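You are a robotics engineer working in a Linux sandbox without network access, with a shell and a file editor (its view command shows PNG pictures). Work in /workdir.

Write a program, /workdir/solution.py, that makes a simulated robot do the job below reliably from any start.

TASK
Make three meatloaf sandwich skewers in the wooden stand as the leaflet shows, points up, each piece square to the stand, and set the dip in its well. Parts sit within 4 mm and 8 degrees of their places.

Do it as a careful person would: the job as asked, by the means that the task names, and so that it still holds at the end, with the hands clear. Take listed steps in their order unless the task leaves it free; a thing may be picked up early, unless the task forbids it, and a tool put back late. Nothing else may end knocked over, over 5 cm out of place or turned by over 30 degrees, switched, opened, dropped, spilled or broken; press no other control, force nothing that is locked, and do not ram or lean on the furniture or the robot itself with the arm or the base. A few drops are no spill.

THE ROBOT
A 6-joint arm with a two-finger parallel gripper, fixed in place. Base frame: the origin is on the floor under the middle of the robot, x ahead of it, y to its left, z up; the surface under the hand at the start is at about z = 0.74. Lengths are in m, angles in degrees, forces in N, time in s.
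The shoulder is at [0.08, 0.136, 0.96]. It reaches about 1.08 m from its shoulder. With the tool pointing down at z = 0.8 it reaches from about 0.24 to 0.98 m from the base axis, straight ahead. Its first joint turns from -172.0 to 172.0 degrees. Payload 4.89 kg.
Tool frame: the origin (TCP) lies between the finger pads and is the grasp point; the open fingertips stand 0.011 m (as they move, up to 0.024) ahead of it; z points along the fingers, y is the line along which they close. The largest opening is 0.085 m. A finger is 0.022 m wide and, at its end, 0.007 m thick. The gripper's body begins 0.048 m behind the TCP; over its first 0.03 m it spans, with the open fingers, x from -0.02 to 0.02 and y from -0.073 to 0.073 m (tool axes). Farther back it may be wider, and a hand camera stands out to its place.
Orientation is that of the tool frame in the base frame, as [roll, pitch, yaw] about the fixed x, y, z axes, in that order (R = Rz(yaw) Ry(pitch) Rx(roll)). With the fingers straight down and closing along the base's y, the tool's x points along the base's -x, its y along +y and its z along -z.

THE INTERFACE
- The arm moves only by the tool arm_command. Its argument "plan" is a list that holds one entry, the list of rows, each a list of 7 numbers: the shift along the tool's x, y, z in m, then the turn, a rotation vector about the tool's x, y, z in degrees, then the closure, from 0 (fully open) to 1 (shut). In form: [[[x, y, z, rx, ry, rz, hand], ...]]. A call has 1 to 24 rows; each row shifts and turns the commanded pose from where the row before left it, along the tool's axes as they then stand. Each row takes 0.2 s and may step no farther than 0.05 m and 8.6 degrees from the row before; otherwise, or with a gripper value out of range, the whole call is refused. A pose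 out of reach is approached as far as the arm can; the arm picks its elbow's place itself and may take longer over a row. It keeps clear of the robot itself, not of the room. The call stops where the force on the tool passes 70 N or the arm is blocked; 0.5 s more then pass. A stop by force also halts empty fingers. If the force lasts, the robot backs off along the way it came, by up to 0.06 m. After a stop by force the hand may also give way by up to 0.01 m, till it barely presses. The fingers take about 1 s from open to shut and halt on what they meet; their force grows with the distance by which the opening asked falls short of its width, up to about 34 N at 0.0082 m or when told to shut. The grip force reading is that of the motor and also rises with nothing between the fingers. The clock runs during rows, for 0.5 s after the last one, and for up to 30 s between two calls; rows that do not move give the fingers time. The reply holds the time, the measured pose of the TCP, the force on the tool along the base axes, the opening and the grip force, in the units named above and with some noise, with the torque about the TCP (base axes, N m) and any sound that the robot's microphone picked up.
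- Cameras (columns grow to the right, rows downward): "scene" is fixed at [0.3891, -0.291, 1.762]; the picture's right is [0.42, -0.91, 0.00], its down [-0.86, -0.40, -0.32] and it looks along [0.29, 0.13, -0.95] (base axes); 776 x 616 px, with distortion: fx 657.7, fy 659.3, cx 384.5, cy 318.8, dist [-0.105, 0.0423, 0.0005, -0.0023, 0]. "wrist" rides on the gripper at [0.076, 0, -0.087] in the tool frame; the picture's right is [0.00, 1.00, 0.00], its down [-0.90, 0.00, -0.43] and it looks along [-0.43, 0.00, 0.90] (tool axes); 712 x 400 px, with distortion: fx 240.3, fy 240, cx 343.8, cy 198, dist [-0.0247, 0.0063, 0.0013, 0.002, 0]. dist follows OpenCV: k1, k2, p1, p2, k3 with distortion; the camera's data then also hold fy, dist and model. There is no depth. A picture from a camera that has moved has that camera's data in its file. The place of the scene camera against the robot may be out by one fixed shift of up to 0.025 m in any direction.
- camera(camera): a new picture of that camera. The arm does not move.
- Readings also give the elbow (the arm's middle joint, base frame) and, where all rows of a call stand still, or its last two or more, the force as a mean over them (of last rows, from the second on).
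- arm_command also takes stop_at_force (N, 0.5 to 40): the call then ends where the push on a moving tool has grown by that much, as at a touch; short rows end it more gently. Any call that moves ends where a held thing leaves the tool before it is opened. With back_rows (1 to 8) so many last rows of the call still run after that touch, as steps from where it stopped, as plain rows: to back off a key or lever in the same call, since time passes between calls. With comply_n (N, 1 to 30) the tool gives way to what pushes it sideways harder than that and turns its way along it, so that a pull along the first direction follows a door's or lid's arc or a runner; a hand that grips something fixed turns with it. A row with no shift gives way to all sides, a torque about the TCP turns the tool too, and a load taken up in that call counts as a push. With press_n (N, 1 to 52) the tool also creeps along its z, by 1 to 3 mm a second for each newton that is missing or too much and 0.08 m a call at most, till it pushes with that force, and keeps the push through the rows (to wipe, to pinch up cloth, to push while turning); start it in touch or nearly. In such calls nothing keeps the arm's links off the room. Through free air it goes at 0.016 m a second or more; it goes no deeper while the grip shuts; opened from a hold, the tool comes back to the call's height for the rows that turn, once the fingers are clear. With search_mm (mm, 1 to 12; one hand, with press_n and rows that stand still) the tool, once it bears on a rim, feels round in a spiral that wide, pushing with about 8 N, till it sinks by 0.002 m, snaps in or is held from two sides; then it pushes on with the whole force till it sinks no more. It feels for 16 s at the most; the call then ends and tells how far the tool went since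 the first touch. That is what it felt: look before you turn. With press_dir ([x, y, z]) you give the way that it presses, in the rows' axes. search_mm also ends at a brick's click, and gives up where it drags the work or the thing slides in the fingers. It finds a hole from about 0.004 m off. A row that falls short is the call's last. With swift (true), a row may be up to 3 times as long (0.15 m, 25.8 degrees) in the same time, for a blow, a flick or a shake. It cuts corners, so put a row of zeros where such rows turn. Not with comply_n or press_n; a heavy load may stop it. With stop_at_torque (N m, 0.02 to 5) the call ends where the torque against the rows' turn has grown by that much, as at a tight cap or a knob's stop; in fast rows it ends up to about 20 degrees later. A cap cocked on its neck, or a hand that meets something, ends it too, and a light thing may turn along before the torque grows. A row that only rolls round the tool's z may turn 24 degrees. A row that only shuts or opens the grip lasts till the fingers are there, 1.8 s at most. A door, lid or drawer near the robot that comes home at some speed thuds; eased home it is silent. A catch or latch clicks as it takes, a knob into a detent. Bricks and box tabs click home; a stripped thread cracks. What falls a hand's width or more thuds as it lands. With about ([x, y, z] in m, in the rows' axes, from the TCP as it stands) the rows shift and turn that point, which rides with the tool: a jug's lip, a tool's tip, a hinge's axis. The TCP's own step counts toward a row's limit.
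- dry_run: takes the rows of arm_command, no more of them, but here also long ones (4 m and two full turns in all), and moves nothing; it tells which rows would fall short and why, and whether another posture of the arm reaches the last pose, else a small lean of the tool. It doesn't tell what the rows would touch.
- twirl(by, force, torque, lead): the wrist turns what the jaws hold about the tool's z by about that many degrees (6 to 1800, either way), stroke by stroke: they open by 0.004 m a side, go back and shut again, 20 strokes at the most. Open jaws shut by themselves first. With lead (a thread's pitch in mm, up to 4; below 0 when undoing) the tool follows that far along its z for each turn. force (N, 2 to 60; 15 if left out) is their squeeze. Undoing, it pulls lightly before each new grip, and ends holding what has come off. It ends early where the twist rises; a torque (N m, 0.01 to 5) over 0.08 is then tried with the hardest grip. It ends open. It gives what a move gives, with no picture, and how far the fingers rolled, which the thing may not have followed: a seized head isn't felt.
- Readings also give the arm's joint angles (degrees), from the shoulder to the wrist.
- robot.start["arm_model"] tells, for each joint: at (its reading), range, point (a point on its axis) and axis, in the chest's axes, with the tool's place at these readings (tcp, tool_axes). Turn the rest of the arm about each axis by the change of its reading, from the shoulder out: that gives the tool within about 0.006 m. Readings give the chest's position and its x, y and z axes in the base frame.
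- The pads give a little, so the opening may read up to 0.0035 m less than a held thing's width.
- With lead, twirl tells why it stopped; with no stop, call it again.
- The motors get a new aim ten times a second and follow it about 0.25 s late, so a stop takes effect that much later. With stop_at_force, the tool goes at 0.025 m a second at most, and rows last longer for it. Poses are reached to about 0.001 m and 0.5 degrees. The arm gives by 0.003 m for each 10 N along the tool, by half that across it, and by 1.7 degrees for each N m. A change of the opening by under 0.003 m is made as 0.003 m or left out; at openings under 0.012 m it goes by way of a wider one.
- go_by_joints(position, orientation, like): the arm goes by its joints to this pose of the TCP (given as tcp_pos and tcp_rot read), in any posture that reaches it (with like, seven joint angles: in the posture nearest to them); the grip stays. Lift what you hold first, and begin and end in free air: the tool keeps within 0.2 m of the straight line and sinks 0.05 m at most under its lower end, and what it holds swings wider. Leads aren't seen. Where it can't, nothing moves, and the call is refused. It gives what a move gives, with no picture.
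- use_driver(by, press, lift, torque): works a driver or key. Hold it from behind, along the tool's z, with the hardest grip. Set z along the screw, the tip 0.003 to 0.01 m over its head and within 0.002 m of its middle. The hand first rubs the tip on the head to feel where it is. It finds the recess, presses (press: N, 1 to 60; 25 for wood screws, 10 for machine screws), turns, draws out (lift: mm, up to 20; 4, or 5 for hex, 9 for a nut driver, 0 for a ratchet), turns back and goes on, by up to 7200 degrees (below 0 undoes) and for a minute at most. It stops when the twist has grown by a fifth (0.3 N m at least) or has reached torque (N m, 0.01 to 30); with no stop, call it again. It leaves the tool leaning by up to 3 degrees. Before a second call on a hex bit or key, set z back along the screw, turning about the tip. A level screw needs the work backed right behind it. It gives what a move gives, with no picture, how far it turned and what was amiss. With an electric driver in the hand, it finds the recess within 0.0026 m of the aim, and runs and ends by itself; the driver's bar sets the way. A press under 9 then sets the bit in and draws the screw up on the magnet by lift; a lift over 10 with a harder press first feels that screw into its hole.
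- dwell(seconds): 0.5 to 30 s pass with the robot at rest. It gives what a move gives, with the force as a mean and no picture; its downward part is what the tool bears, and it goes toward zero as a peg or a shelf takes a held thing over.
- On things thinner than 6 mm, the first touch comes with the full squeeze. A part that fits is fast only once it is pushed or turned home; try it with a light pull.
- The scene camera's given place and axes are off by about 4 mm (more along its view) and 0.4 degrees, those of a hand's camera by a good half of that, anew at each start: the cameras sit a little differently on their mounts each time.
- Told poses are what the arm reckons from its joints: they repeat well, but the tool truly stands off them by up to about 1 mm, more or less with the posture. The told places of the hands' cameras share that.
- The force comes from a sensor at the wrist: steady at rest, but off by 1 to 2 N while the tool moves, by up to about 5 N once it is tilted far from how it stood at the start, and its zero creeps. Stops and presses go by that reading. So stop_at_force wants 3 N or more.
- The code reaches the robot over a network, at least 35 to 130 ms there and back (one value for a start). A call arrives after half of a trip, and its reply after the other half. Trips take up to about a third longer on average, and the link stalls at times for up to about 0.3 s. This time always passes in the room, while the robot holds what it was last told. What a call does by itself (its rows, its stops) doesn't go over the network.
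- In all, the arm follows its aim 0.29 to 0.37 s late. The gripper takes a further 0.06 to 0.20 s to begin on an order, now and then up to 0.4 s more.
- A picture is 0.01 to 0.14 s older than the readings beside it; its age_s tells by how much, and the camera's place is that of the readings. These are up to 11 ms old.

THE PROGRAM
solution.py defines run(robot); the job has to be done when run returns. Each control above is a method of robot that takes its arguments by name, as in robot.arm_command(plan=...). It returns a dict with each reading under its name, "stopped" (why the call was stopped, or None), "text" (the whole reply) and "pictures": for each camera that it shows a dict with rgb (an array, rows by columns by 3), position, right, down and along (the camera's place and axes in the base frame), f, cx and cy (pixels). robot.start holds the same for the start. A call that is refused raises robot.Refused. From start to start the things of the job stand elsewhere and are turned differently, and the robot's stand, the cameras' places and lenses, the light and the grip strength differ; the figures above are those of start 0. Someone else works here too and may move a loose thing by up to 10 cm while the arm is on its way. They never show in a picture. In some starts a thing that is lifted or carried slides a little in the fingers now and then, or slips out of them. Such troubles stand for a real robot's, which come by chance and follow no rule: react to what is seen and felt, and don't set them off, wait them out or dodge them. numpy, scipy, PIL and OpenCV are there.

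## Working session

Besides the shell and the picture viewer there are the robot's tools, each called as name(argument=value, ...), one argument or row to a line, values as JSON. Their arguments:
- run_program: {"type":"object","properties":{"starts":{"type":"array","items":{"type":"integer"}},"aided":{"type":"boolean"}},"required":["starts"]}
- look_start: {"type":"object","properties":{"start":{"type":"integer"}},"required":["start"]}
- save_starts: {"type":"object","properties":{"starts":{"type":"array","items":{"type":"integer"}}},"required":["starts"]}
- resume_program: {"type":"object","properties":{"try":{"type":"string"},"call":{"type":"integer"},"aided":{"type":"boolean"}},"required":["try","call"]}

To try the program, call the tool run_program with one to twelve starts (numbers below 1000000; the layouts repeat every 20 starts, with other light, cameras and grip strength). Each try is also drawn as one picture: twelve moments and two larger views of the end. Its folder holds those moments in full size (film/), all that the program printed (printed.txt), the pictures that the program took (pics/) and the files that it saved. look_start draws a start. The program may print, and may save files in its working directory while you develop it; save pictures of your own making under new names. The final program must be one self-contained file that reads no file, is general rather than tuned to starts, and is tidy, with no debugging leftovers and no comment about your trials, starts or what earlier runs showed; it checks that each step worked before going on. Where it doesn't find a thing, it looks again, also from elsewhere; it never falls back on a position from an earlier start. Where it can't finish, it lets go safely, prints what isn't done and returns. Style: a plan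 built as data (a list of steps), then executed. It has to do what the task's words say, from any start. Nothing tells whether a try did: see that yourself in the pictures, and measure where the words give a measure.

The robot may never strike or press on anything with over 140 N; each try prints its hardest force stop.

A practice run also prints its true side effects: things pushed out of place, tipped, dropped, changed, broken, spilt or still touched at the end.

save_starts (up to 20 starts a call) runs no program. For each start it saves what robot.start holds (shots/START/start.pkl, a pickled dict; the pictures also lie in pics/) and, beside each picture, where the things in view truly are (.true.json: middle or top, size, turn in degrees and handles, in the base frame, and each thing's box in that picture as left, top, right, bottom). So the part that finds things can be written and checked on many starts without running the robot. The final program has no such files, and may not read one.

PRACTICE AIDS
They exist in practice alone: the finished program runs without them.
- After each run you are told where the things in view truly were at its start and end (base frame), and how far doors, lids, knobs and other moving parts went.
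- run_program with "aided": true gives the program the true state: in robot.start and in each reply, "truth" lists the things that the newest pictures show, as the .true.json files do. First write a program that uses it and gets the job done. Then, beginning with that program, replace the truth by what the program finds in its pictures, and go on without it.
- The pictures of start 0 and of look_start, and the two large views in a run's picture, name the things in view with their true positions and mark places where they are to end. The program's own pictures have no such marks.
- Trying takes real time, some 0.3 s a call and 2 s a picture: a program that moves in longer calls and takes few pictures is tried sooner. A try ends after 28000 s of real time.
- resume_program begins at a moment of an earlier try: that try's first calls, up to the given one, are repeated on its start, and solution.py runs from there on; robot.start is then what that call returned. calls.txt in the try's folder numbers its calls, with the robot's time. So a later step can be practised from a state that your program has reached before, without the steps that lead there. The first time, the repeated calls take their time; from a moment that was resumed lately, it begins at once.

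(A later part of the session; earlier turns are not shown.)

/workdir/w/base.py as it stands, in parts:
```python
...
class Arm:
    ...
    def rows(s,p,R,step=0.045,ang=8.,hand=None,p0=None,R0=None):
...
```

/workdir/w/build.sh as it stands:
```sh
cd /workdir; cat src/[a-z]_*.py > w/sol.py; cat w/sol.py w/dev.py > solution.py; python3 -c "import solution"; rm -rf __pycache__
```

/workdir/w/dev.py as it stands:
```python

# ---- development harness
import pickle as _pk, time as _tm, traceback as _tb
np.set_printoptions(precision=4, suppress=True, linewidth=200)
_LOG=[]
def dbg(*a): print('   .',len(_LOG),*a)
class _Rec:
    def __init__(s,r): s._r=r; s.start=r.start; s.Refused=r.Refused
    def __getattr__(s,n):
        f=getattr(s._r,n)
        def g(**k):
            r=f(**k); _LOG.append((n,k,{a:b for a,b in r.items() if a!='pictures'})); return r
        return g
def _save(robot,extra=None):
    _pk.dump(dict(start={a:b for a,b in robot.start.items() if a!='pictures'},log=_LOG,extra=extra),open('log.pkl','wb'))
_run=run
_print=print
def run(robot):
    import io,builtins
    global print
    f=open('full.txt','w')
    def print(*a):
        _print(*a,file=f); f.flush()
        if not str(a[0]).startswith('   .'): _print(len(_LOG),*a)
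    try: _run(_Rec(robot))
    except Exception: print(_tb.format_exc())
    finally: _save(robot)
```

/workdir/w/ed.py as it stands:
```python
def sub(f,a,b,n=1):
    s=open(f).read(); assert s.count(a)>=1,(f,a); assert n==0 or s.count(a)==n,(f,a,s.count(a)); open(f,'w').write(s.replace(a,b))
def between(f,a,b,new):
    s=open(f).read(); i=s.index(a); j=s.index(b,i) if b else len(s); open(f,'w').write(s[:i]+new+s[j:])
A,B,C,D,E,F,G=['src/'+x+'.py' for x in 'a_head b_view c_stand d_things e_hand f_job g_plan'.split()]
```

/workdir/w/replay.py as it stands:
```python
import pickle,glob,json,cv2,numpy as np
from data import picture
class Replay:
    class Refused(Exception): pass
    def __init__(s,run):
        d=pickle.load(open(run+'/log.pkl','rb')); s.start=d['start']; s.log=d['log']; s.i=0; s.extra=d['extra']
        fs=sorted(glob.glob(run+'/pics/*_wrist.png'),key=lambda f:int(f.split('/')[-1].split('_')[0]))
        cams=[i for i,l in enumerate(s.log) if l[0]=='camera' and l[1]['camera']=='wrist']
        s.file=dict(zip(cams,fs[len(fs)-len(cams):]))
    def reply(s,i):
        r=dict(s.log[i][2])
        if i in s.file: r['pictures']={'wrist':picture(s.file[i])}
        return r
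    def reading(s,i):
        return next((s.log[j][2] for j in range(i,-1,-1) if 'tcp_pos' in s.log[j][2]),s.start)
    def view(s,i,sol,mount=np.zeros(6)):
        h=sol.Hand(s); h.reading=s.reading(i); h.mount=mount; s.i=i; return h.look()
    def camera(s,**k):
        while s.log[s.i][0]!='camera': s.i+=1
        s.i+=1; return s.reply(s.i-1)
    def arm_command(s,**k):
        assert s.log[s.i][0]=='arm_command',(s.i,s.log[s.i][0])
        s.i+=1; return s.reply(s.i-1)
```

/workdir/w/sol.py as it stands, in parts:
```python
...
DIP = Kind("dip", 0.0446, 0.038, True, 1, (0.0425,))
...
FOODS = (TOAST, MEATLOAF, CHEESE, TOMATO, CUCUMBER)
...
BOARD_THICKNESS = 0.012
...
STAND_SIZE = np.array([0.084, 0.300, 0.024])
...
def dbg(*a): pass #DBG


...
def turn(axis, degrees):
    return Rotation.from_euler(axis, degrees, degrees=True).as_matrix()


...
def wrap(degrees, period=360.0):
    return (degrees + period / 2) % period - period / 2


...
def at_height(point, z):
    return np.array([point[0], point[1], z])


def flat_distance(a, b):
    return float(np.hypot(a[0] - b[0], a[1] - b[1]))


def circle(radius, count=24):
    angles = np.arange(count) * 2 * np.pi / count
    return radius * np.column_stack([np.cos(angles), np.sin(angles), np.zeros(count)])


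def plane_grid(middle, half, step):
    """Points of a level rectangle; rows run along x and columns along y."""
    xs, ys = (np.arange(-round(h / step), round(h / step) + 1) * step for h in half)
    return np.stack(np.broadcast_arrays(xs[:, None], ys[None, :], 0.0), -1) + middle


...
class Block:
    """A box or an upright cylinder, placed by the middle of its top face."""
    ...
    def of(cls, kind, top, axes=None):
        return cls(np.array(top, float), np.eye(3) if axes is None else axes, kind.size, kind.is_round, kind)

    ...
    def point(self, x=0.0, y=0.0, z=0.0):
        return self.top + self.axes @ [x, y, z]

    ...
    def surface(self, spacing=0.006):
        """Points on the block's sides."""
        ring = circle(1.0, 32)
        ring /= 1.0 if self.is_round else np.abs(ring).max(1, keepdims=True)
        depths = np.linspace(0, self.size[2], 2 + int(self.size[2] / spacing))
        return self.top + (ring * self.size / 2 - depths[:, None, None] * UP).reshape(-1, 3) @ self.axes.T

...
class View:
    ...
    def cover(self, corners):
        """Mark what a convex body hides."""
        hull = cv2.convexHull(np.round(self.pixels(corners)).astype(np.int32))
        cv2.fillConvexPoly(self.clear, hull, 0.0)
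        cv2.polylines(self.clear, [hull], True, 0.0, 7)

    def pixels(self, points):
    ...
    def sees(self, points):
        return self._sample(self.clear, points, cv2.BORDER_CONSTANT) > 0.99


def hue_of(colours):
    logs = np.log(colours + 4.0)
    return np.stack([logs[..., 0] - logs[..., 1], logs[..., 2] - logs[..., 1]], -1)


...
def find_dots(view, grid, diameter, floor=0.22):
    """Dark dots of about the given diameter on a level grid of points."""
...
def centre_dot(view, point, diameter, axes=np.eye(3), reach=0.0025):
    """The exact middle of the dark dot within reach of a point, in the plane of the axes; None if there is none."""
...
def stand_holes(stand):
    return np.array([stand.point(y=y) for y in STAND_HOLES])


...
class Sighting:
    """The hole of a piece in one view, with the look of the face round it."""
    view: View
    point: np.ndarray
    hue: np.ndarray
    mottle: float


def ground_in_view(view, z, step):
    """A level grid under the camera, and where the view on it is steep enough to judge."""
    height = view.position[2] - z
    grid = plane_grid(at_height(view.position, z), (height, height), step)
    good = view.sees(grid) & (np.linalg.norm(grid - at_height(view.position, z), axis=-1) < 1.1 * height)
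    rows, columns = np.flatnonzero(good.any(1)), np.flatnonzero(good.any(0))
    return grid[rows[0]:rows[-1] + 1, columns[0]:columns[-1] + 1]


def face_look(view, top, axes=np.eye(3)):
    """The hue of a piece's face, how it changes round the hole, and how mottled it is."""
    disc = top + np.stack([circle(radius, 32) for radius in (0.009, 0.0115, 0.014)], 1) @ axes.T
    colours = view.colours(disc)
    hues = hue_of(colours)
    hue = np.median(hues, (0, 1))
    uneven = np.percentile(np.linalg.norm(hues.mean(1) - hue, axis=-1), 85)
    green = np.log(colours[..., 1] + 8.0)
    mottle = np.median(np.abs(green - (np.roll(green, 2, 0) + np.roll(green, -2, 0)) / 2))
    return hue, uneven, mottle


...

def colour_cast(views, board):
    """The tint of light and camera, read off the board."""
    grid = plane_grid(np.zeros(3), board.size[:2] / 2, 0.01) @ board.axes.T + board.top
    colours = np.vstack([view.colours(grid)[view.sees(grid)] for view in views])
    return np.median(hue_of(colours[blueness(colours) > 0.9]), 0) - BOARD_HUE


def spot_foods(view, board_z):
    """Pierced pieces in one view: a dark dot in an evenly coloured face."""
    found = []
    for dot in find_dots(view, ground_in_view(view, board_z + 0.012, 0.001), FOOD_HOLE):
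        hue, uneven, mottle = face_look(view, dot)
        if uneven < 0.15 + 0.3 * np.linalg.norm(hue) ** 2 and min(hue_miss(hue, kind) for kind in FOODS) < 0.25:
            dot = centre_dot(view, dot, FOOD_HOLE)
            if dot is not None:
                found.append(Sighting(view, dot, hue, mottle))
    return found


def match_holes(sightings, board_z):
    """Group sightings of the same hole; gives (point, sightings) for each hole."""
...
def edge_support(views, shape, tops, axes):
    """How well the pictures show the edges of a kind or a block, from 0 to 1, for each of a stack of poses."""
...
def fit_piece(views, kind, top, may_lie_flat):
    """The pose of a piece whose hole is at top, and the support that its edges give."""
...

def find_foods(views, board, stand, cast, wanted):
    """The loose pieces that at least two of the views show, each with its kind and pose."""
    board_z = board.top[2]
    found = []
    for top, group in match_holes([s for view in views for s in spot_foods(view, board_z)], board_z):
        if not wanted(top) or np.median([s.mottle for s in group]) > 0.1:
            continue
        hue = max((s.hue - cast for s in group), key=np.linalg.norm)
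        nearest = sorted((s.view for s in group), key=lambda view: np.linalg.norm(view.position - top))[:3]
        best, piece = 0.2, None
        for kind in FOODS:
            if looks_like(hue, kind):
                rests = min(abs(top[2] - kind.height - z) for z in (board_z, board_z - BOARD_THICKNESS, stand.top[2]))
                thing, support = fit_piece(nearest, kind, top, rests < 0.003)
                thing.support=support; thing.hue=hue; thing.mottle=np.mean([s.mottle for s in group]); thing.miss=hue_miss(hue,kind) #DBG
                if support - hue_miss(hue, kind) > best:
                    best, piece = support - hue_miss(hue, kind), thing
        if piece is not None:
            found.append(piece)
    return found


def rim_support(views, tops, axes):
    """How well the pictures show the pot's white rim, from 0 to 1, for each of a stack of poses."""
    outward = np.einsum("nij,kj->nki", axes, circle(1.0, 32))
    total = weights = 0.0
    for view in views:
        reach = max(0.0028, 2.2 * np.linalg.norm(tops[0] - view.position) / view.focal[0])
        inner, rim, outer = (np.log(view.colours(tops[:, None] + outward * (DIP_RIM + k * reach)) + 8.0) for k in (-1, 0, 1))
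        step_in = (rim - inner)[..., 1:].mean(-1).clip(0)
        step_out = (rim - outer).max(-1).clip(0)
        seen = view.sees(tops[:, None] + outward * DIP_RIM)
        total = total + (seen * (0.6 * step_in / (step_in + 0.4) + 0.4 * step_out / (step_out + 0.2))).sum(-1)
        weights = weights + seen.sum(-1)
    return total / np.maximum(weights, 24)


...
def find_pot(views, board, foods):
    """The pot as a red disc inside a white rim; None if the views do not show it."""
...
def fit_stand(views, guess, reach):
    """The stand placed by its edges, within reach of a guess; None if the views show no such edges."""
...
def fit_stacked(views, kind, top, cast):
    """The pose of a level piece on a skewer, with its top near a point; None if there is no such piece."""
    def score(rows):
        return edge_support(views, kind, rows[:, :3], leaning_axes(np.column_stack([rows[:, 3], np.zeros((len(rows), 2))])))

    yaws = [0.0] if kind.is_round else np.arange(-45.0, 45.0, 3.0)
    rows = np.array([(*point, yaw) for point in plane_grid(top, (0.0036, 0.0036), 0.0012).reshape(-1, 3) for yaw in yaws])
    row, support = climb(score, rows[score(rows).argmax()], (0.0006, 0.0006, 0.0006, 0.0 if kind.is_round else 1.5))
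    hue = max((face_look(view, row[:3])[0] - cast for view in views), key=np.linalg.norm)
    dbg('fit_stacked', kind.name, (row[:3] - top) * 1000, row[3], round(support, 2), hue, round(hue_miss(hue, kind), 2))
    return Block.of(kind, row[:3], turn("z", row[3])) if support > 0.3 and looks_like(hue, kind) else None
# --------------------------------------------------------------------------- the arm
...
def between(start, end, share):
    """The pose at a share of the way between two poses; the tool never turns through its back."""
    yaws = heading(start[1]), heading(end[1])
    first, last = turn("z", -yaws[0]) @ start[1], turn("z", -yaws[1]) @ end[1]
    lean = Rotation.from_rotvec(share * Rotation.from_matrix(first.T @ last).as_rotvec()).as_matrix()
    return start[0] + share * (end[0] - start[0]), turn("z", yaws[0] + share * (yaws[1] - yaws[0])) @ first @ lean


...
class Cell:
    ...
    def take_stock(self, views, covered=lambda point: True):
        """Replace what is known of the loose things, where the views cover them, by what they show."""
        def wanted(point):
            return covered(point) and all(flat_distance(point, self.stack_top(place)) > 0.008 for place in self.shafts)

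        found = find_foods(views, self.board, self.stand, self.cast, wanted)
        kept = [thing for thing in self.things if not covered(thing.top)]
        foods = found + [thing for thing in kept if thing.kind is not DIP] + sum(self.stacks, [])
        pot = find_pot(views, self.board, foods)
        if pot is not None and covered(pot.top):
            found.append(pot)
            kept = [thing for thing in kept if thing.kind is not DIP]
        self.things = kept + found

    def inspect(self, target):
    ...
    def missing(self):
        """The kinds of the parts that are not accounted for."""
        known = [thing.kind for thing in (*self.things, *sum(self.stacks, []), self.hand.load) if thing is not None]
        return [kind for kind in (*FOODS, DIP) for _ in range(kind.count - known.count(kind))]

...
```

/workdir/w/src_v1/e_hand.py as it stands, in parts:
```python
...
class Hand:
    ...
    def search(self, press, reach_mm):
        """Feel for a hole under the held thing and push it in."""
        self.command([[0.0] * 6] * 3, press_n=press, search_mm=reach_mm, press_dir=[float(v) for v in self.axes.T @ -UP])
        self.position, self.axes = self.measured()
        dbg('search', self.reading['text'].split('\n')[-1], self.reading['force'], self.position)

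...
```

```bash
cd /workdir && cp -r src w/src_v2 && python3 - <<'E'
import sys; sys.path.insert(0,'w')
from ed import *
sub(D,'''    point: np.ndarray
    hue: np.ndarray
    mottle: float''','''    point: np.ndarray
    colour: np.ndarray
    mottle: float''')
between(D,'def face_look','def colour_cast','''def face_look(view, top):
    """The colour of a piece's face, how its hue changes round the hole, and how mottled it is."""
    colours = view.colours(top + np.stack([circle(radius, 32) for radius in (0.009, 0.0115, 0.014)], 1))
    colour = np.median(colours, (0, 1))
    uneven = np.percentile(np.linalg.norm(hue_of(colours).mean(1) - hue_of(colour), axis=-1), 85)
    green = np.log(colours[..., 1] + 8.0)
    mottle = np.median(np.abs(green - (np.roll(green, 2, 0) + np.roll(green, -2, 0)) / 2))
    return colour, uneven, mottle


def saturation(colour):
    return float(np.linalg.norm(hue_of(colour)))


def hue_miss(colour, kind, cast=0.0):
    """The distance of a colour's hue from those of a kind; where red or green is clipped, it may truly be brighter."""
    boosts = (plane_grid(np.array([0.3, 0.3, 0.0]), (0.3, 0.3), 0.1) * (colour > 250)).reshape(-1, 3)
    pale, deep = np.array(kind.hues)
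    hues = hue_of(colour * np.exp(boosts)) - cast - pale
    share = np.clip(hues @ (deep - pale) / np.sum((deep - pale) ** 2), 0, 1)
    return float(np.min(np.linalg.norm(hues - share[:, None] * (deep - pale), axis=1) + 0.1 * boosts.max(1)))


def looks_like(colour, kind, cast):
    return hue_miss(colour, kind, cast) < 0.08 + 0.11 * saturation(colour)


''')
sub(D,'''        hue, uneven, mottle = face_look(view, dot)
        if uneven < 0.15 + 0.3 * np.linalg.norm(hue) ** 2 and min(hue_miss(hue, kind) for kind in FOODS) < 0.25:''','''        colour, uneven, mottle = face_look(view, dot)
        if uneven < 0.2 + 0.3 * saturation(colour) ** 2 and min(hue_miss(colour, kind) for kind in FOODS) < 0.25:''')
sub(D,'Sighting(view, dot, hue, mottle)','Sighting(view, dot, colour, mottle)')
between(D,'def find_foods','def rim_support','''def readings_of(top, group, rests, cast):
    """For each kind that a hole's face may belong to, the merit of that reading and the piece."""
    colour = max((sighting.colour for sighting in group), key=saturation)
    nearest = sorted((sighting.view for sighting in group), key=lambda view: np.linalg.norm(view.position - top))[:3]
    readings = {}
    for kind in FOODS:
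        if looks_like(colour, kind, cast):
            may_lie_flat = min(abs(top[2] - kind.height - z) for z in rests) < 0.003
            piece, support = fit_piece(nearest, kind, top, may_lie_flat)
            hovers = piece.tilt < 5 and not may_lie_flat
            readings[kind] = support - hue_miss(colour, kind, cast) - 0.1 * hovers, piece
            piece.merit=readings[kind][0]; piece.colour=colour; piece.all=readings #DBG
    return readings


def find_foods(views, board, stand, cast, wanted, expected):
    """The loose pieces that at least two of the views show; in doubt they are taken for the expected kinds."""
    board_z = board.top[2]
    rests = board_z, board_z - BOARD_THICKNESS, stand.top[2]
    holes = [readings_of(top, group, rests, cast)
             for top, group in match_holes([s for view in views for s in spot_foods(view, board_z)], board_z)
             if wanted(top) and np.median([sighting.mottle for sighting in group]) < 0.1]
    seats = [(kind, 0.2) for kind in expected] + [(kind, 0.35) for kind in FOODS for _ in holes]
    gains = np.array([[hole[kind][0] - least if kind in hole else 0.0 for kind, least in seats] for hole in holes])
    gains = gains.reshape(len(holes), len(seats)).clip(0)
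    return [holes[i][seats[j][0]][1] for i, j in zip(*optimize.linear_sum_assignment(-gains)) if gains[i, j] > 0]


''')
sub(D,'''    hue = max((face_look(view, row[:3])[0] - cast for view in views), key=np.linalg.norm)
    dbg('fit_stacked', kind.name, (row[:3] - top) * 1000, row[3], round(support, 2), hue, round(hue_miss(hue, kind), 2))
    return Block.of(kind, row[:3], turn("z", row[3])) if support > 0.3 and looks_like(hue, kind) else None''','''    colour = max((face_look(view, row[:3])[0] for view in views), key=saturation)
    dbg('fit_stacked', kind.name, (row[:3] - top) * 1000, row[3], round(support, 2), colour, round(hue_miss(colour, kind, cast), 2))
    return Block.of(kind, row[:3], turn("z", row[3])) if support > 0.3 and looks_like(colour, kind, cast) else None''')
sub(F,'''        found = find_foods(views, self.board, self.stand, self.cast, wanted)
        kept = [thing for thing in self.things if not covered(thing.top)]
        foods = found + [thing for thing in kept if thing.kind is not DIP] + sum(self.stacks, [])
        pot = find_pot(views, self.board, foods)
        if pot is not None and covered(pot.top):
            found.append(pot)
            kept = [thing for thing in kept if thing.kind is not DIP]
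        self.things = kept + found
''','''        self.things = [thing for thing in self.things if not covered(thing.top)]
        self.things += find_foods(views, self.board, self.stand, self.cast, wanted, self.missing())
        foods = [thing for thing in self.things if thing.kind is not DIP]
        pot = find_pot(views, self.board, foods + sum(self.stacks, []))
        if pot is not None and covered(pot.top):
            self.things = foods + [pot]
''')
E
sh w/build.sh
cat > w/t_pairs.py <<'E'
import sys,numpy as np,cv2,re,glob,pickle,os
sys.path.insert(0,'w')
import sol; from sol import *
from replay import Replay
from multiprocessing import Pool
np.set_printoptions(precision=2,suppress=True,linewidth=200)
def setup(r):
    R=Replay(r); txt=open(r+'/full.txt').read()
    m=re.search(r'stand \[(.*?)\] (\S+) \[(.*?)\] \[(.*?)\]',txt); f=lambda s:np.array(s.split(),float)
    mount=np.r_[f(m[3])/1e3,np.radians(f(m[4]))]
    stand=Block(f(m[1]),turn('z',float(m[2])),STAND_SIZE)
    c=re.search(r'\. (\d+) stock \d+ \[.*?\] \[(.*?)\]',txt); cast=f(c[2])
    return R,mount,stand,cast,int(c[1])
def work(r):
    R,mount,stand,cast,n0=setup(r)
    board=Block(stand.point(z=-.024),np.eye(3),np.array([.3,.7,.012]))
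    cams=[i for i in sorted(R.file)]
    sets=[[i for i in cams if n0-17<i<n0]]
    for a,b in zip(cams,cams[1:]):
        pa,pb=(np.array(R.reading(i)['tcp_pos']) for i in (a,b))
        if a>n0 and b-a==2 and abs(pa[2]-.905)<.004 and abs(pb[2]-.905)<.004 and np.linalg.norm(pa-pb)>.12 and R.reading(a)['finger_force']<1: sets.append([a,b])
    out=[]; n=0
    for S in sets:
        views=[R.view(i,sol,mount) for i in S]
        def covered(point,m=0):
            return len(S)>2 or len([v for v in views if v.sees(point+circle(0.016+m,8)).all() and flat_distance(v.position,point)<1.05*(v.position[2]-point[2])-m])>1
        T={tuple(t['centre']):t for i in S for t in R.log[i][2].get('truth',[]) if t['name'].split()[-1] in('square','slice')}.values()
        holes=stand_holes(stand)
        T=[t for t in T if min(flat_distance(t['centre'],h) for h in holes)>.008]
        C=[t for t in T if covered(np.array(t['centre'])+[0,0,t['size'][2]/2],.003)]
        exp=[k for k in FOODS for t in (C if '-c' in sys.argv else []) if k.name in t['name']] if '-c' in sys.argv or len(S)==2 else []
        if '-c' not in sys.argv: exp=[k for k in FOODS for _ in range(k.count if len(S)>2 else 6)]
        F=find_foods(views,board,stand,cast,lambda p:covered(p) and min(flat_distance(p,h) for h in holes)>.008,exp)
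        n+=len(C)
        for t in C:
            if not any(flat_distance(f.middle,t['centre'])<.006 for f in F): out.append((r[-11:],S[:2],'MISSED',t['name'],t['centre'],t.get('tilt')))
        for f in F:
            t=min(T,key=lambda t:flat_distance(t['centre'],f.middle),default=None)
            al={k.name:round(v[0],2) for k,v in f.all.items()}
            if t is None or flat_distance(f.middle,t['centre'])>.006: out.append((r[-11:],S[:2],'FALSE',f.kind.name,f.top*1e3,f.colour,al))
            elif f.kind.name not in t['name']: out.append((r[-11:],S[:2],'WRONG',f.kind.name,t['name'],f.colour,al))
            elif abs(f.tilt-(t.get('tilt') or 0))>5 or np.abs(f.middle-t['centre']).max()>.003 or (not f.is_round and abs(wrap(f.yaw-t['yaw'],90))>5): out.append((r[-11:],S[:2],'POSE',f.kind.name,(f.middle-t['centre'])*1e3,round(f.tilt),t.get('tilt'),round(wrap(f.yaw-t['yaw'],90)),al))
            elif len(al)>1 and np.ptp(sorted(al.values())[-2:])<.08: out.append((r[-11:],S[:2],'close',f.kind.name,f.colour,al))
    return n,out
if __name__=='__main__':
    rs=[r for r in sorted(glob.glob(sys.argv[1])) if os.path.exists(r+'/full.txt') and 'stock' in open(r+'/full.txt').read()]
    N=0
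    for n,out in Pool(2).imap(work,rs):
        N+=n
        for o in out: print(*o)
    print('pieces',N)
E
time OMP_NUM_THREADS=1 python3 w/t_pairs.py 'runs/015*' | cut -c1-200 | tail -50
```

```text
015_start41 [23, 25] MISSED cucumber slice [0.51, -0.459, 0.755] 30
015_start41 [194, 196] MISSED toast square [0.639, 0.256, 0.756] 17
015_start41 [196, 198] POSE toast [-0.14  0.49  0.09] 20 18 6 {'toast': 0.5}
015_start41 [330, 332] MISSED cucumber slice [0.51, -0.459, 0.755] 30
015_start41 [722, 724] MISSED toast square [0.761, 0.02, 0.759] 0
015_start42 [178, 180] MISSED toast square [0.636, 0.148, 0.758] 24
015_start42 [493, 495] close cheese [254.84 254.82 164.05] {'toast': 0.49, 'cheese': 0.53, 'cucumber': 0.22}
015_start42 [531, 533] close cheese [254.78 254.76 166.99] {'toast': 0.48, 'meatloaf': 0.38, 'cheese': 0.53, 'cucumber': 0.23}
015_start42 [569, 571] close cheese [254.95 254.95 163.44] {'toast': 0.49, 'cheese': 0.53, 'cucumber': 0.23}
015_start42 [607, 609] close cheese [254.89 254.79 167.17] {'toast': 0.47, 'meatloaf': 0.38, 'cheese': 0.52, 'cucumber': 0.22}
015_start42 [645, 647] close cheese [254.86 254.86 159.76] {'toast': 0.5, 'cheese': 0.54, 'cucumber': 0.22}
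015_start42 [653, 655] close toast [252.25 207.36 137.79] {'toast': 0.59, 'meatloaf': 0.53}
015_start43 [23, 25] POSE toast [ 0.76 -0.75 -0.06] 27 21 -2 {'toast': 0.51}
015_start46 [277, 279] MISSED toast square [0.765, -0.071, 0.759] 0
015_start46 [279, 281] MISSED toast square [0.765, -0.071, 0.759] 0
015_start46 [385, 387] MISSED tomato slice [0.709, -0.44, 0.757] 0
015_start46 [502, 504] MISSED tomato slice [0.555, -0.096, 0.757] 0
pieces 233
real	1m11.791s
user	2m14.890s
sys	0m2.036s
```

```bash
cd /workdir && cat > w/t_why.py <<'E'
import sys; sys.path.insert(0,'w')
from t_pairs import *
cases=eval(sys.argv[1]); rows=[]
for r,S,P,h in cases:
    R,mount,stand,cast,n0=setup('runs/'+r); P=np.array(P)+[0,0,h/2]; row=[]
    print(r,'cast',cast)
    for i in S:
        v=R.view(i,sol,mount)
        if not v.sees(P[None]).all(): continue
        dots=find_dots(v,plane_grid(P,(0.012,0.012),0.001),0.007)
        px=np.round(v.pixels(P)).astype(int); im=cv2.copyMakeBorder(v.rgb.astype(np.uint8),50,50,50,50,0)[px[1]:px[1]+100,px[0]:px[0]+100,::-1]
        if len(row)<6: row.append(cv2.resize(im,None,fx=2,fy=2))
        if not dots: print('  ',i,'no dot',np.hypot(*(P-v.position)[:2])/(v.position[2]-P[2])); continue
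        c,u,m=face_look(v,dots[0])
        print('  ',i,'off %.2f'%(np.hypot(*(P-v.position)[:2])/(v.position[2]-P[2])),c,hue_of(c),'uneven %.2f/%.2f mottle %.2f'%(u,.2+.3*saturation(c)**2,m),[round(hue_miss(c,k,cast),2) for k in FOODS],'centre',centre_dot(v,dots[0],.007) is not None)
    rows.append(np.hstack(row+[np.zeros((200,200,3),np.uint8)]*(6-len(row))))
cv2.imwrite('w/a.png',np.vstack(rows))
E
python3 w/t_why.py '[("015_start41",range(23,38,2),[0.51,-0.459,0.755],.01),("015_start41",[722,724],[0.761,0.02,0.759],.014),("015_start46",[277,279,281],[0.765,-0.071,0.759],.014),("015_start46",[385,387],[0.709,-0.44,0.757],.01),("015_start46",[502,504],[0.555,-0.096,0.757],.01)]'
```

```text
015_start41 cast [ 0.02 -0.05]
   25 no dot 1.2214163312281936
   27 off 0.64 [187.51 210.4  126.35] [-0.11 -0.5 ] uneven 0.17/0.28 mottle 0.02 [0.26, 0.46, 0.47, 0.76, 0.02] centre True
   29 off 0.08 [90.78 98.05 52.99] [-0.07 -0.58] uneven 0.03/0.30 mottle 0.01 [0.28, 0.49, 0.38, 0.76, 0.04] centre True
015_start41 cast [ 0.02 -0.05]
   722 off 0.24 [163.19 114.73  59.34] [ 0.34 -0.63] uneven 0.04/0.35 mottle 0.05 [0.0, 0.24, 0.27, 0.51, 0.45] centre True
   724 off 1.02 [220.15 159.82  83.32] [ 0.31 -0.63] uneven 0.04/0.35 mottle 0.04 [0.02, 0.25, 0.25, 0.52, 0.43] centre True
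015_start46 cast [-0.03  0.03]
   277 off 0.67 [241.95 186.21 114.3 ] [ 0.26 -0.47] uneven 0.04/0.29 mottle 0.04 [0.02, 0.2, 0.31, 0.47, 0.4] centre True
   279 off 1.00 [228.82 176.41 107.98] [ 0.26 -0.48] uneven 0.03/0.29 mottle 0.05 [0.01, 0.2, 0.31, 0.47, 0.4] centre True
   281 off 0.80 [231.77 177.74 109.08] [ 0.26 -0.47] uneven 0.03/0.29 mottle 0.05 [0.02, 0.2, 0.31, 0.47, 0.4] centre True
015_start46 cast [-0.03  0.03]
   385 off 0.24 [152.54  65.07  46.95] [ 0.82 -0.3 ] uneven 0.30/0.43 mottle 0.06 [0.55, 0.43, 0.81, 0.02, 0.92] centre True
   387 off 1.01 [241.32  85.05  55.07] [ 1.01 -0.41] uneven 0.12/0.56 mottle 0.07 [0.69, 0.63, 0.93, 0.01, 1.12] centre True
015_start46 cast [-0.03  0.03]
   502 off 0.41 [199.98  75.05  54.78] [ 0.95 -0.3 ] uneven 0.12/0.50 mottle 0.07 [0.67, 0.56, 0.92, 0.05, 1.04] centre True
   504 off 0.43 [242.   152.78 133.69] [ 0.45 -0.13] uneven 0.27/0.27 mottle 0.03 [0.39, 0.18, 0.7, 0.08, 0.56] centre True
```

View /workdir/w/a.png

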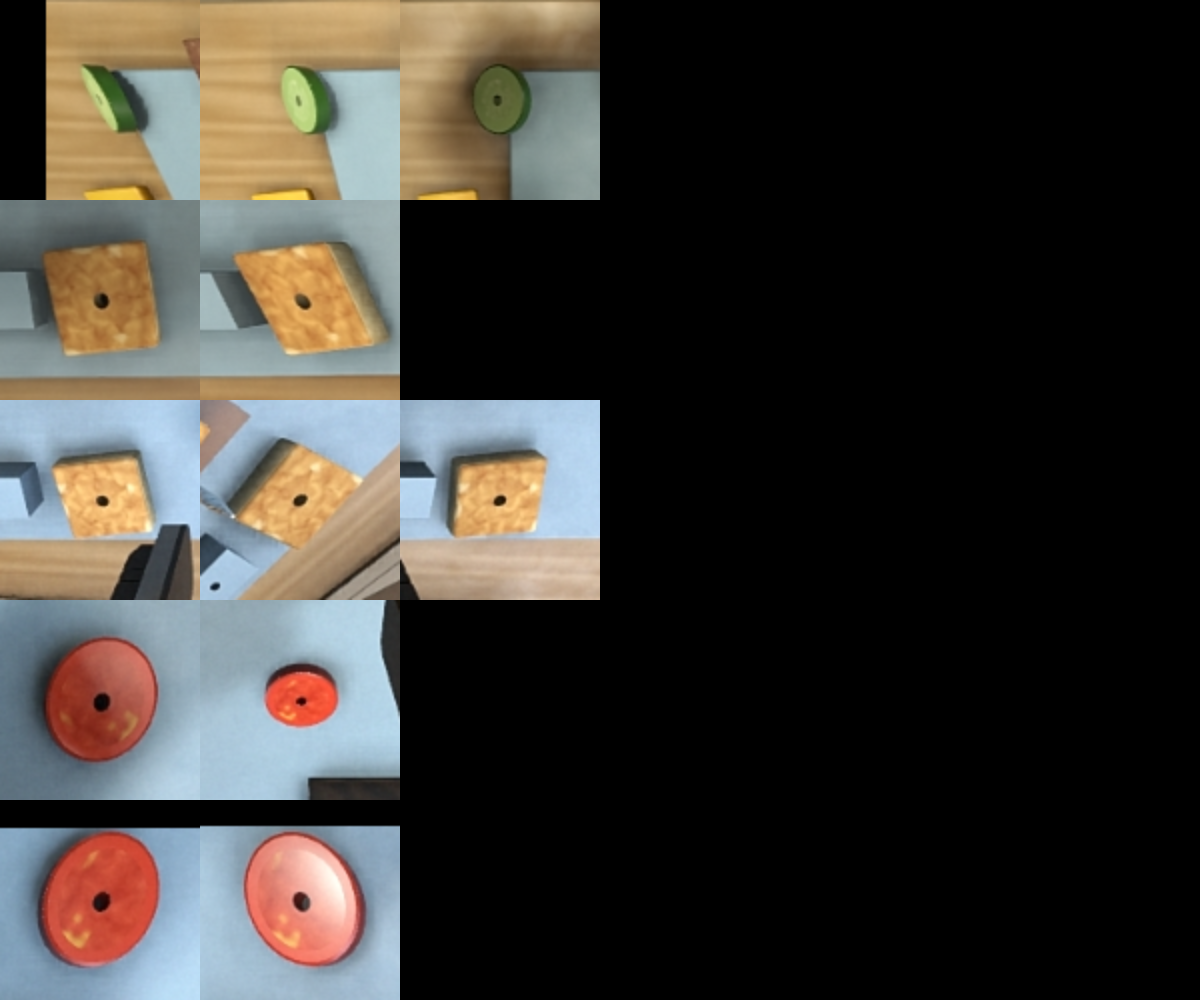

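```bash
cd /workdir && python3 - <<'E'
import sys; sys.path.insert(0,'w')
from ed import *
sub(D,'''    colour: np.ndarray
    mottle: float''','''    colour: np.ndarray
    uneven: float
    mottle: float''')
sub(D,'''    grid = plane_grid(at_height(view.position, z), (height, height), step)
    good = view.sees(grid) & (np.linalg.norm(grid - at_height(view.position, z), axis=-1) < 1.1 * height)''','''    grid = plane_grid(at_height(view.position, z), (1.25 * height,) * 2, step)
    good = view.sees(grid) & (np.linalg.norm(grid - at_height(view.position, z), axis=-1) < 1.25 * height)''')
sub(D,'''    uneven = np.percentile(np.linalg.norm(hue_of(colours).mean(1) - hue_of(colour), axis=-1), 85)
''','''    uneven = np.percentile(np.linalg.norm(hue_of(colours).mean(1) - hue_of(colour), axis=-1), 85) - 0.3 * saturation(colour) ** 2
''')
sub(D,'if uneven < 0.2 + 0.3 * saturation(colour) ** 2 and min(','if uneven < 0.35 and min(')
sub(D,'Sighting(view, dot, colour, mottle)','Sighting(view, dot, colour, uneven, mottle)')
sub(D,'''             if wanted(top) and np.median([sighting.mottle for sighting in group]) < 0.1]''','''             if wanted(top) and min(s.uneven for s in group) < 0.15 and min(s.mottle for s in group) < 0.1]''')
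E
sh w/build.sh; sed -i 's/uneven %.2f\/%.2f mottle %.2f.%(u,.2+.3\*saturation(c)\*\*2,m)/uneven %.2f mottle %.2f'"'"'%(u,m)/' w/t_why.py
cat > w/t1.py <<'E'
import sys; sys.path.insert(0,'w')
from t_pairs import *
R,mount,stand,cast,n0=setup('runs/015_start41')
P=np.array([0.51,-0.459,0.759]); bz=stand.top[2]-.024
S=[]
for i in range(23,38,2):
    v=R.view(i,sol,mount)
    s=spot_foods(v,bz); S+=s
    print(i,v.position,len(s),[(x.point*1e3,x.uneven,x.mottle) for x in s if flat_distance(x.point,P)<.02])
for top,g in match_holes(S,bz):
    if flat_distance(top,P)<.02: print(top*1e3,len(g),{k.name:(v[0],v[1].tilt) for k,v in readings_of(top,g,(bz,bz-.012),cast).items()})
E
python3 w/t1.py; grep -n "stock\|look_every" runs/015_start41/full.txt
```

```text
23 [0.53 0.23 1.14] 18 []
25 [0.52 0.01 1.14] 19 []
27 [ 0.53 -0.21  1.14] 20 []
29 [ 0.53 -0.43  1.14] 15 [(array([ 509.77, -461.07,  763.9 ]), np.float32(-0.069967166), np.float32(0.014077425))]
31 [ 0.69 -0.43  1.14] 11 []
33 [ 0.69 -0.21  1.14] 28 []
35 [0.69 0.01 1.14] 27 []
37 [0.69 0.23 1.14] 24 []
5:   . 38 stock 12 ['cucumber'] [ 0.0194 -0.0532] [ 0.102  0.028 -0.004]
6:   . 59 look_everywhere 14 []
65:   . 252 look_everywhere 12 []
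105:   . 385 look_everywhere 9 []
181:   . 595 look_everywhere 6 []
252:   . 788 look_everywhere 4 []
```

```bash
cd /workdir && time OMP_NUM_THREADS=1 python3 w/t_pairs.py 'runs/01[15]*' | cut -c1-200 | tail -50
```

```text
011_start41 [23, 25] MISSED cucumber slice [0.51, -0.459, 0.755] 30
011_start41 [321, 323] POSE toast [ 0.12  0.19 -0.1 ] 20 18 5 {'toast': 0.51}
011_start41 [584, 586] MISSED cucumber slice [0.51, -0.459, 0.755] 30
011_start42 [23, 25] FALSE meatloaf [733.15 247.98 748.21] [112.7   87.    72.58] {'meatloaf': 0.53}
011_start42 [23, 25] FALSE meatloaf [842.53 280.26 797.16] [235.64 209.08 180.5 ] {'meatloaf': 0.47}
011_start42 [130, 132] close toast [254.13 207.96 135.19] {'toast': 0.57, 'meatloaf': 0.49}
011_start42 [195, 197] MISSED toast square [0.636, 0.148, 0.758] 24
011_start42 [506, 508] POSE cheese [-1.1  -1.35 -0.16] 26 25 5 {'cheese': 0.68}
011_start43 [23, 25] FALSE meatloaf [734.99 298.61 747.89] [118.26  87.88  65.38] {'meatloaf': 0.51}
011_start43 [23, 25] FALSE toast [848.68 338.11 789.81] [191.33 169.11 133.  ] {'toast': 0.48}
011_start45 [23, 25] FALSE meatloaf [848.76 443.93 786.58] [178.29 134.37  94.68] {'toast': 0.45, 'meatloaf': 0.47}
011_start46 [23, 25] FALSE meatloaf [896.62 284.07 792.21] [182.73 157.76 134.14] {'meatloaf': 0.51}
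011_start46 [194, 196] POSE toast [-0.18 -0.41  0.31] 24 24 -5 {'toast': 0.51}
011_start48 [23, 25] FALSE meatloaf [846.26 284.07 792.99] [152.45 130.27 101.27] {'meatloaf': 0.47}
011_start55 [23, 25] FALSE meatloaf [735.95 299.45 749.26] [113.1   85.34  64.31] {'meatloaf': 0.5}
011_start58 [23, 25] FALSE meatloaf [946.41 286.54 792.06] [186.35 164.14 136.56] {'meatloaf': 0.48}
011_start58 [23, 25] FALSE meatloaf [967.93 239.73 748.29] [129.97 103.51  90.54] {'meatloaf': 0.39}
015_start41 [23, 25] MISSED cucumber slice [0.51, -0.459, 0.755] 30
015_start41 [23, 25] FALSE meatloaf [901.82 396.5  781.15] [177.77 145.09 107.28] {'meatloaf': 0.52}
015_start41 [196, 198] POSE toast [-0.14  0.49  0.09] 20 18 6 {'toast': 0.5}
015_start41 [330, 332] MISSED cucumber slice [0.51, -0.459, 0.755] 30
015_start41 [498, 500] FALSE meatloaf [672.61 -97.44 765.99] [145.82 100.29  73.86] {'meatloaf': 0.49}
015_start42 [23, 25] FALSE meatloaf [733.05 247.5  748.89] [113.93  85.61  71.26] {'meatloaf': 0.52}
015_start42 [23, 25] FALSE meatloaf [846.86 286.42 790.04] [226.39 205.36 175.44] {'meatloaf': 0.46}
015_start42 [178, 180] MISSED toast square [0.636, 0.148, 0.758] 24
015_start42 [493, 495] close cheese [254.84 254.82 164.05] {'toast': 0.49, 'cheese': 0.53, 'cucumber': 0.22}
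015_start42 [531, 533] close cheese [254.78 254.76 166.99] {'toast': 0.48, 'meatloaf': 0.38, 'cheese': 0.53, 'cucumber': 0.23}
015_start42 [569, 571] close cheese [254.95 254.95 163.44] {'toast': 0.49, 'cheese': 0.53, 'cucumber': 0.23}
015_start42 [607, 609] close cheese [254.89 254.79 167.17] {'toast': 0.47, 'meatloaf': 0.38, 'cheese': 0.52, 'cucumber': 0.22}
015_start42 [645, 647] close cheese [254.86 254.86 159.76] {'toast': 0.5, 'cheese': 0.54, 'cucumber': 0.22}
015_start42 [653, 655] close toast [252.25 207.36 137.79] {'toast': 0.59, 'meatloaf': 0.53}
015_start43 [23, 25] FALSE toast [846.49 334.75 794.81] [191.81 169.   131.81] {'toast': 0.46}
015_start43 [23, 25] POSE toast [ 0.76 -0.75 -0.06] 27 21 -2 {'toast': 0.51}
015_start43 [23, 25] FALSE meatloaf [735.09 298.78 749.56] [117.8   88.99  67.9 ] {'meatloaf': 0.58}
015_start45 [23, 25] FALSE meatloaf [850.69 447.45 782.24] [180.1  134.02  95.16] {'toast': 0.44, 'meatloaf': 0.49}
015_start46 [23, 25] FALSE meatloaf [897.95 286.55 790.9 ] [186.04 156.87 128.9 ] {'meatloaf': 0.49}
015_start55 [23, 25] FALSE meatloaf [735.69 299.38 749.83] [114.68  88.47  66.52] {'meatloaf': 0.49}
015_start55 [593, 595] FALSE toast [607.33 -69.89 787.38] [148.74 111.64  63.23] {'toast': 0.44}
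pieces 494
real	2m54.169s
user	5m21.518s
sys	0m5.997s
```

```bash
cd /workdir && cat > w/t_depth.py <<'E'
import sys; sys.path.insert(0,'w')
from t_pairs import *
K={k.name:k for k in FOODS+(DIP,)}
res=[]
for r in sorted(glob.glob(sys.argv[1])):
    R,mount,stand,cast,n0=setup(r); base=None
    for l in open(r+'/full.txt'):
        if ' grip ' in l: base=None
        m=re.match(r'\s+\. (\d+) load (\w+) \[(.*?)\] (\[.*?\]) (\S+)',l)
        if not m or m[2]=='dip': continue
        i=int(m[1])-1; rd=R.reading(i); kind=K[m[2]]
        A=Rotation.from_euler('xyz',rd['tcp_rot'],degrees=True).as_matrix(); p=np.array(rd['tcp_pos'])
        top=p+A@np.array(m[3].split(),float)/1e3; axes=A@turn('y',180)
        v=R.view(i,sol,mount); dot=centre_dot(v,top,.007,axes,.01)
        if dot is None: continue
        ray=(dot-v.position)/((dot-v.position)@A[:,2]); ds=np.arange(-.004,.0101,.00025)
        s=edge_support([v],kind,dot+ds[:,None]*ray,np.tile(axes,(len(ds),1,1)))
        d=ds[s.argmax()]; seen=np.array(m[4][1:-1].split(),float)
        res.append((m[2],d*1e3,s.max(),seen[0]))
        if abs(d)>.0015 or abs(seen[0])>1.5: print(r[-7:],i,m[2],'depth %.1f sup %.2f at0 %.2f'%(d*1e3,s.max(),s[16]),'seen',seen,'-> rest x %.1f'%((dot+d*ray-top)@A[:,0]*1e3))
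for k in K:
    a=np.array([x[1:] for x in res if x[0]==k and abs(x[3])<1.5])
    if len(a): print(k,len(a),a.mean(0),a.std(0),a[:,1].min())
E
python3 w/t_depth.py 'runs/015*' | cut -c1-200 | tail -40
```

```text
start55 203 toast depth 2.0 sup 0.57 at0 0.50 seen [0.22 0.19 0.  ] -> rest x -1.3
start55 208 toast depth 2.0 sup 0.47 at0 0.43 seen [-0.09 -0.62 -0.  ] -> rest x -1.6
start55 240 toast depth 6.8 sup 0.42 at0 0.34 seen [ 0.19  0.81 -0.  ] -> rest x -4.8
start55 242 toast depth 4.0 sup 0.39 at0 0.32 seen [ 0.09 -0.03 -0.  ] -> rest x -2.9
start55 247 toast depth 2.8 sup 0.58 at0 0.45 seen [ 0.81 -0.   -0.  ] -> rest x -1.2
start55 251 toast depth 2.8 sup 0.47 at0 0.41 seen [-0.03  0.03  0.  ] -> rest x -2.0
start55 290 meatloaf depth -3.0 sup 0.52 at0 0.43 seen [ 0.06  0.19 -0.  ] -> rest x 2.3
start55 318 meatloaf depth 2.8 sup 0.70 at0 0.55 seen [ 0.62  0.94 -0.  ] -> rest x -1.4
start55 320 meatloaf depth 2.5 sup 0.70 at0 0.56 seen [-0.06 -0.59  0.  ] -> rest x -1.9
start55 325 meatloaf depth 2.5 sup 0.72 at0 0.61 seen [-0.5  -0.69  0.  ] -> rest x -2.4
start55 329 meatloaf depth 2.3 sup 0.53 at0 0.47 seen [ 0.38  0.31 -0.  ] -> rest x -1.4
start55 357 meatloaf depth 1.8 sup 0.68 at0 0.62 seen [ 0.59  0.06 -0.  ] -> rest x -0.7
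start55 359 meatloaf depth 2.3 sup 0.67 at0 0.57 seen [ 0.06  0.12 -0.  ] -> rest x -1.6
start55 362 meatloaf depth 1.5 sup 0.53 at0 0.48 seen [-0.19 -0.28  0.  ] -> rest x -1.3
start55 366 meatloaf depth 2.3 sup 0.51 at0 0.39 seen [ 0.44 -0.09 -0.  ] -> rest x -1.3
start55 443 cheese depth 3.5 sup 0.51 at0 0.38 seen [ 0.06 -0.19 -0.  ] -> rest x -2.5
start55 448 cheese depth 2.3 sup 0.60 at0 0.55 seen [-0.44 -0.31  0.  ] -> rest x -2.1
start55 452 cheese depth 2.0 sup 0.61 at0 0.57 seen [ 0.34 -0.09 -0.  ] -> rest x -1.1
start55 480 cucumber depth -2.0 sup 0.68 at0 0.66 seen [0.38 0.81 0.  ] -> rest x 1.8
start55 482 cucumber depth -2.7 sup 0.66 at0 0.60 seen [-0.38  0.06 -0.  ] -> rest x 1.6
start55 483 cucumber depth -2.7 sup 0.66 at0 0.58 seen [-0.44 -0.03 -0.  ] -> rest x 1.5
start55 487 cucumber depth -2.7 sup 0.68 at0 0.58 seen [ 0.62 -0.19  0.  ] -> rest x 2.6
start55 490 cucumber depth -2.5 sup 0.64 at0 0.54 seen [ 1.81 -0.44  0.  ] -> rest x 3.6
start55 491 cucumber depth -2.5 sup 0.64 at0 0.54 seen [ 1.78 -0.5   0.  ] -> rest x 3.6
start55 494 cucumber depth 1.5 sup 0.65 at0 0.60 seen [-0.56  0.44 -0.  ] -> rest x -1.7
start55 496 cucumber depth 1.8 sup 0.63 at0 0.56 seen [-0.59  0.   -0.  ] -> rest x -1.8
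start55 497 cucumber depth 1.8 sup 0.64 at0 0.57 seen [-0.66 -0.03 -0.  ] -> rest x -1.9
start55 530 toast depth 1.5 sup 0.60 at0 0.58 seen [-0.16  0.22  0.  ] -> rest x -1.3
start55 533 toast depth 2.5 sup 0.54 at0 0.49 seen [ 0.06 -0.81 -0.  ] -> rest x -1.7
start55 537 toast depth 2.0 sup 0.55 at0 0.53 seen [-0.5  -0.31  0.  ] -> rest x -2.0
start55 565 toast depth 1.5 sup 0.51 at0 0.48 seen [-0.81  0.62 -0.  ] -> rest x -1.9
start55 567 toast depth 1.8 sup 0.53 at0 0.47 seen [0.38 0.06 0.  ] -> rest x -0.9
start55 604 toast depth 2.5 sup 0.55 at0 0.50 seen [ 0.03  0.75 -0.  ] -> rest x -1.9
start55 606 toast depth 2.0 sup 0.37 at0 0.35 seen [-0.06  0.06 -0.  ] -> rest x -1.6
start55 609 toast depth 1.8 sup 0.57 at0 0.53 seen [ 0.62 -0.19 -0.  ] -> rest x -0.7
toast 145 [ 1.78  0.54 -0.02] [1.35 0.08 0.32] 0.3624897463368799
meatloaf 78 [2.14 0.66 0.  ] [0.8  0.1  0.31] 0.22038881556145506
cheese 23 [2.55 0.62 0.02] [1.14 0.05 0.37] 0.5045694821978439
tomato 75 [-1.    0.69  0.09] [0.82 0.06 0.36] 0.5721721292590143
cucumber 33 [-1.97  0.66 -0.11] [1.66 0.04 0.37] 0.5624683264711402
```

```bash
cd /workdir && cat > w/t_stand1.py <<'E'
import sys; sys.path.insert(0,'w')
from t_pairs import *
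K={k.name:k for k in FOODS+(DIP,)}
def work(r):
    R,mount,stand,cast,n0=setup(r); out=[]
    log=[]; sol.dbg=lambda *a: log.append(a)
    for l in open(r+'/full.txt'):
        m=re.match(r'\s+\. (\d+) load (\w+) \[(.*?)\] (\[.*?\]) (\S+)',l)
        if not m: continue
        i=int(m[1])-1; rd=R.reading(i); kind=K[m[2]]
        A=Rotation.from_euler('xyz',rd['tcp_rot'],degrees=True).as_matrix(); p=np.array(rd['tcp_pos'])
        if p[2]<.895 or min(flat_distance(p,h) for h in stand_holes(stand))>.006: continue
        top=p+A@np.array(m[3].split(),float)/1e3; axes=A@turn('y',180)
        v=R.view(i,sol,mount); v.cover(Block.of(kind,top,axes).surface())
        s=fit_stand([v],stand,.002); row=log[-1]
        sh=[edge_support([v],stand,stand.point(*d)[None],stand.axes[None])[0] for d in ((0,0),(.004,0),(-.008,0),(0,.02),(.02,0))]
        out.append((*row[1],row[2],*sh))
    return r,np.array(out)
for r,o in Pool(2).imap(work,sorted(glob.glob(sys.argv[1]))):
    print(r[-7:],len(o),'mean',o.mean(0),'max',np.abs(o).max(0),'minsup',o[:,3:5].min(0))
E
python3 w/t_stand1.py 'runs/015*' | cut -c1-220; grep -h "fit_stand" runs/015*/full.txt | python3 -c "
import sys,re,numpy as np
A=np.array([[*map(float,m[1].split()),float(m[2])] for l in sys.stdin for m in [re.search(r'\[(.*?)\] (\S+)',l)]])
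print(len(A),A.mean(0),A.std(0),np.abs(A).max(0),A[:,3].min())"; grep -h "rack score" runs/01*/full.txt;  grep -c "STEP" runs/015*/full.txt
```

```text
start41 17 mean [-0.49 -0.98  0.03  0.68  0.65  0.33  0.34  0.52  0.33] max [4.63 4.5  0.6  0.77 0.75 0.68 0.67 0.68 0.6 ] minsup [0.6  0.58]
start42 9 mean [ 0.39 -0.02  0.11  0.59  0.57  0.25  0.27  0.49  0.22] max [3.88 3.   0.56 0.65 0.64 0.64 0.63 0.61 0.56] minsup [0.54 0.49]
start43 13 mean [-0.37  0.03  0.09  0.66  0.64  0.39  0.42  0.49  0.37] max [6.   2.75 0.6  0.75 0.74 0.66 0.65 0.64 0.59] minsup [0.54 0.53]
start45 13 mean [-0.91  0.5   0.16  0.65  0.62  0.43  0.4   0.39  0.39] max [2.5  2.5  0.6  0.71 0.67 0.64 0.64 0.64 0.57] minsup [0.59 0.53]
start46 16 mean [-0.43 -0.29  0.09  0.66  0.64  0.37  0.4   0.49  0.34] max [3.5  3.62 0.51 0.76 0.75 0.69 0.68 0.64 0.58] minsup [0.57 0.55]
start55 14 mean [ 0.37 -0.16  0.1   0.64  0.62  0.27  0.32  0.47  0.29] max [4.25 1.75 0.36 0.74 0.74 0.63 0.62 0.66 0.58] minsup [0.54 0.53]
210 [ 0.01034238 -0.01301714 -0.0020019   0.66928571] [0.47469196 0.41707869 0.1388     0.04680216] [4.6875 1.3125 0.4125 0.75  ] 0.53
   . 38 rack score 0.5761277656815739 [np.float64(0.3868166831784381)]
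   . 38 rack score 0.5491137960332242 [np.float64(0.406910717598777)]
   . 38 rack score 0.5402905197145624 [np.float64(0.4241355050532413)]
   . 38 rack score 0.470504353826993 [np.float64(0.3456394376075207)]
   . 38 rack score 0.5545482998426378 [np.float64(0.4161600091091868)]
   . 38 rack score 0.6124041631024923 [np.float64(0.3615406039639403)]
   . 38 rack score 0.5409642557795752 [np.float64(0.3761755053769906)]
   . 38 rack score 0.5252528513178577 [np.float64(0.43345054731983085)]
   . 38 rack score 0.577967420967051 [np.float64(0.3778714996079249)]
   . 38 rack score 0.5528738607662077 [np.float64(0.39794008216531906)]
   . 38 rack score 0.5407747652156325 [np.float64(0.388963601208656)]
   . 38 rack score 0.47525081007124537 [np.float64(0.3298368805099982)]
   . 38 rack score 0.5456410277030439 [np.float64(0.41275827178633095)]
   . 38 rack score 0.5394630904946183 [np.float64(0.38250147539856005)]
runs/015_start41/full.txt:22
runs/015_start42/full.txt:18
runs/015_start43/full.txt:19
runs/015_start45/full.txt:20
runs/015_start46/full.txt:22
runs/015_start55/full.txt:19
```

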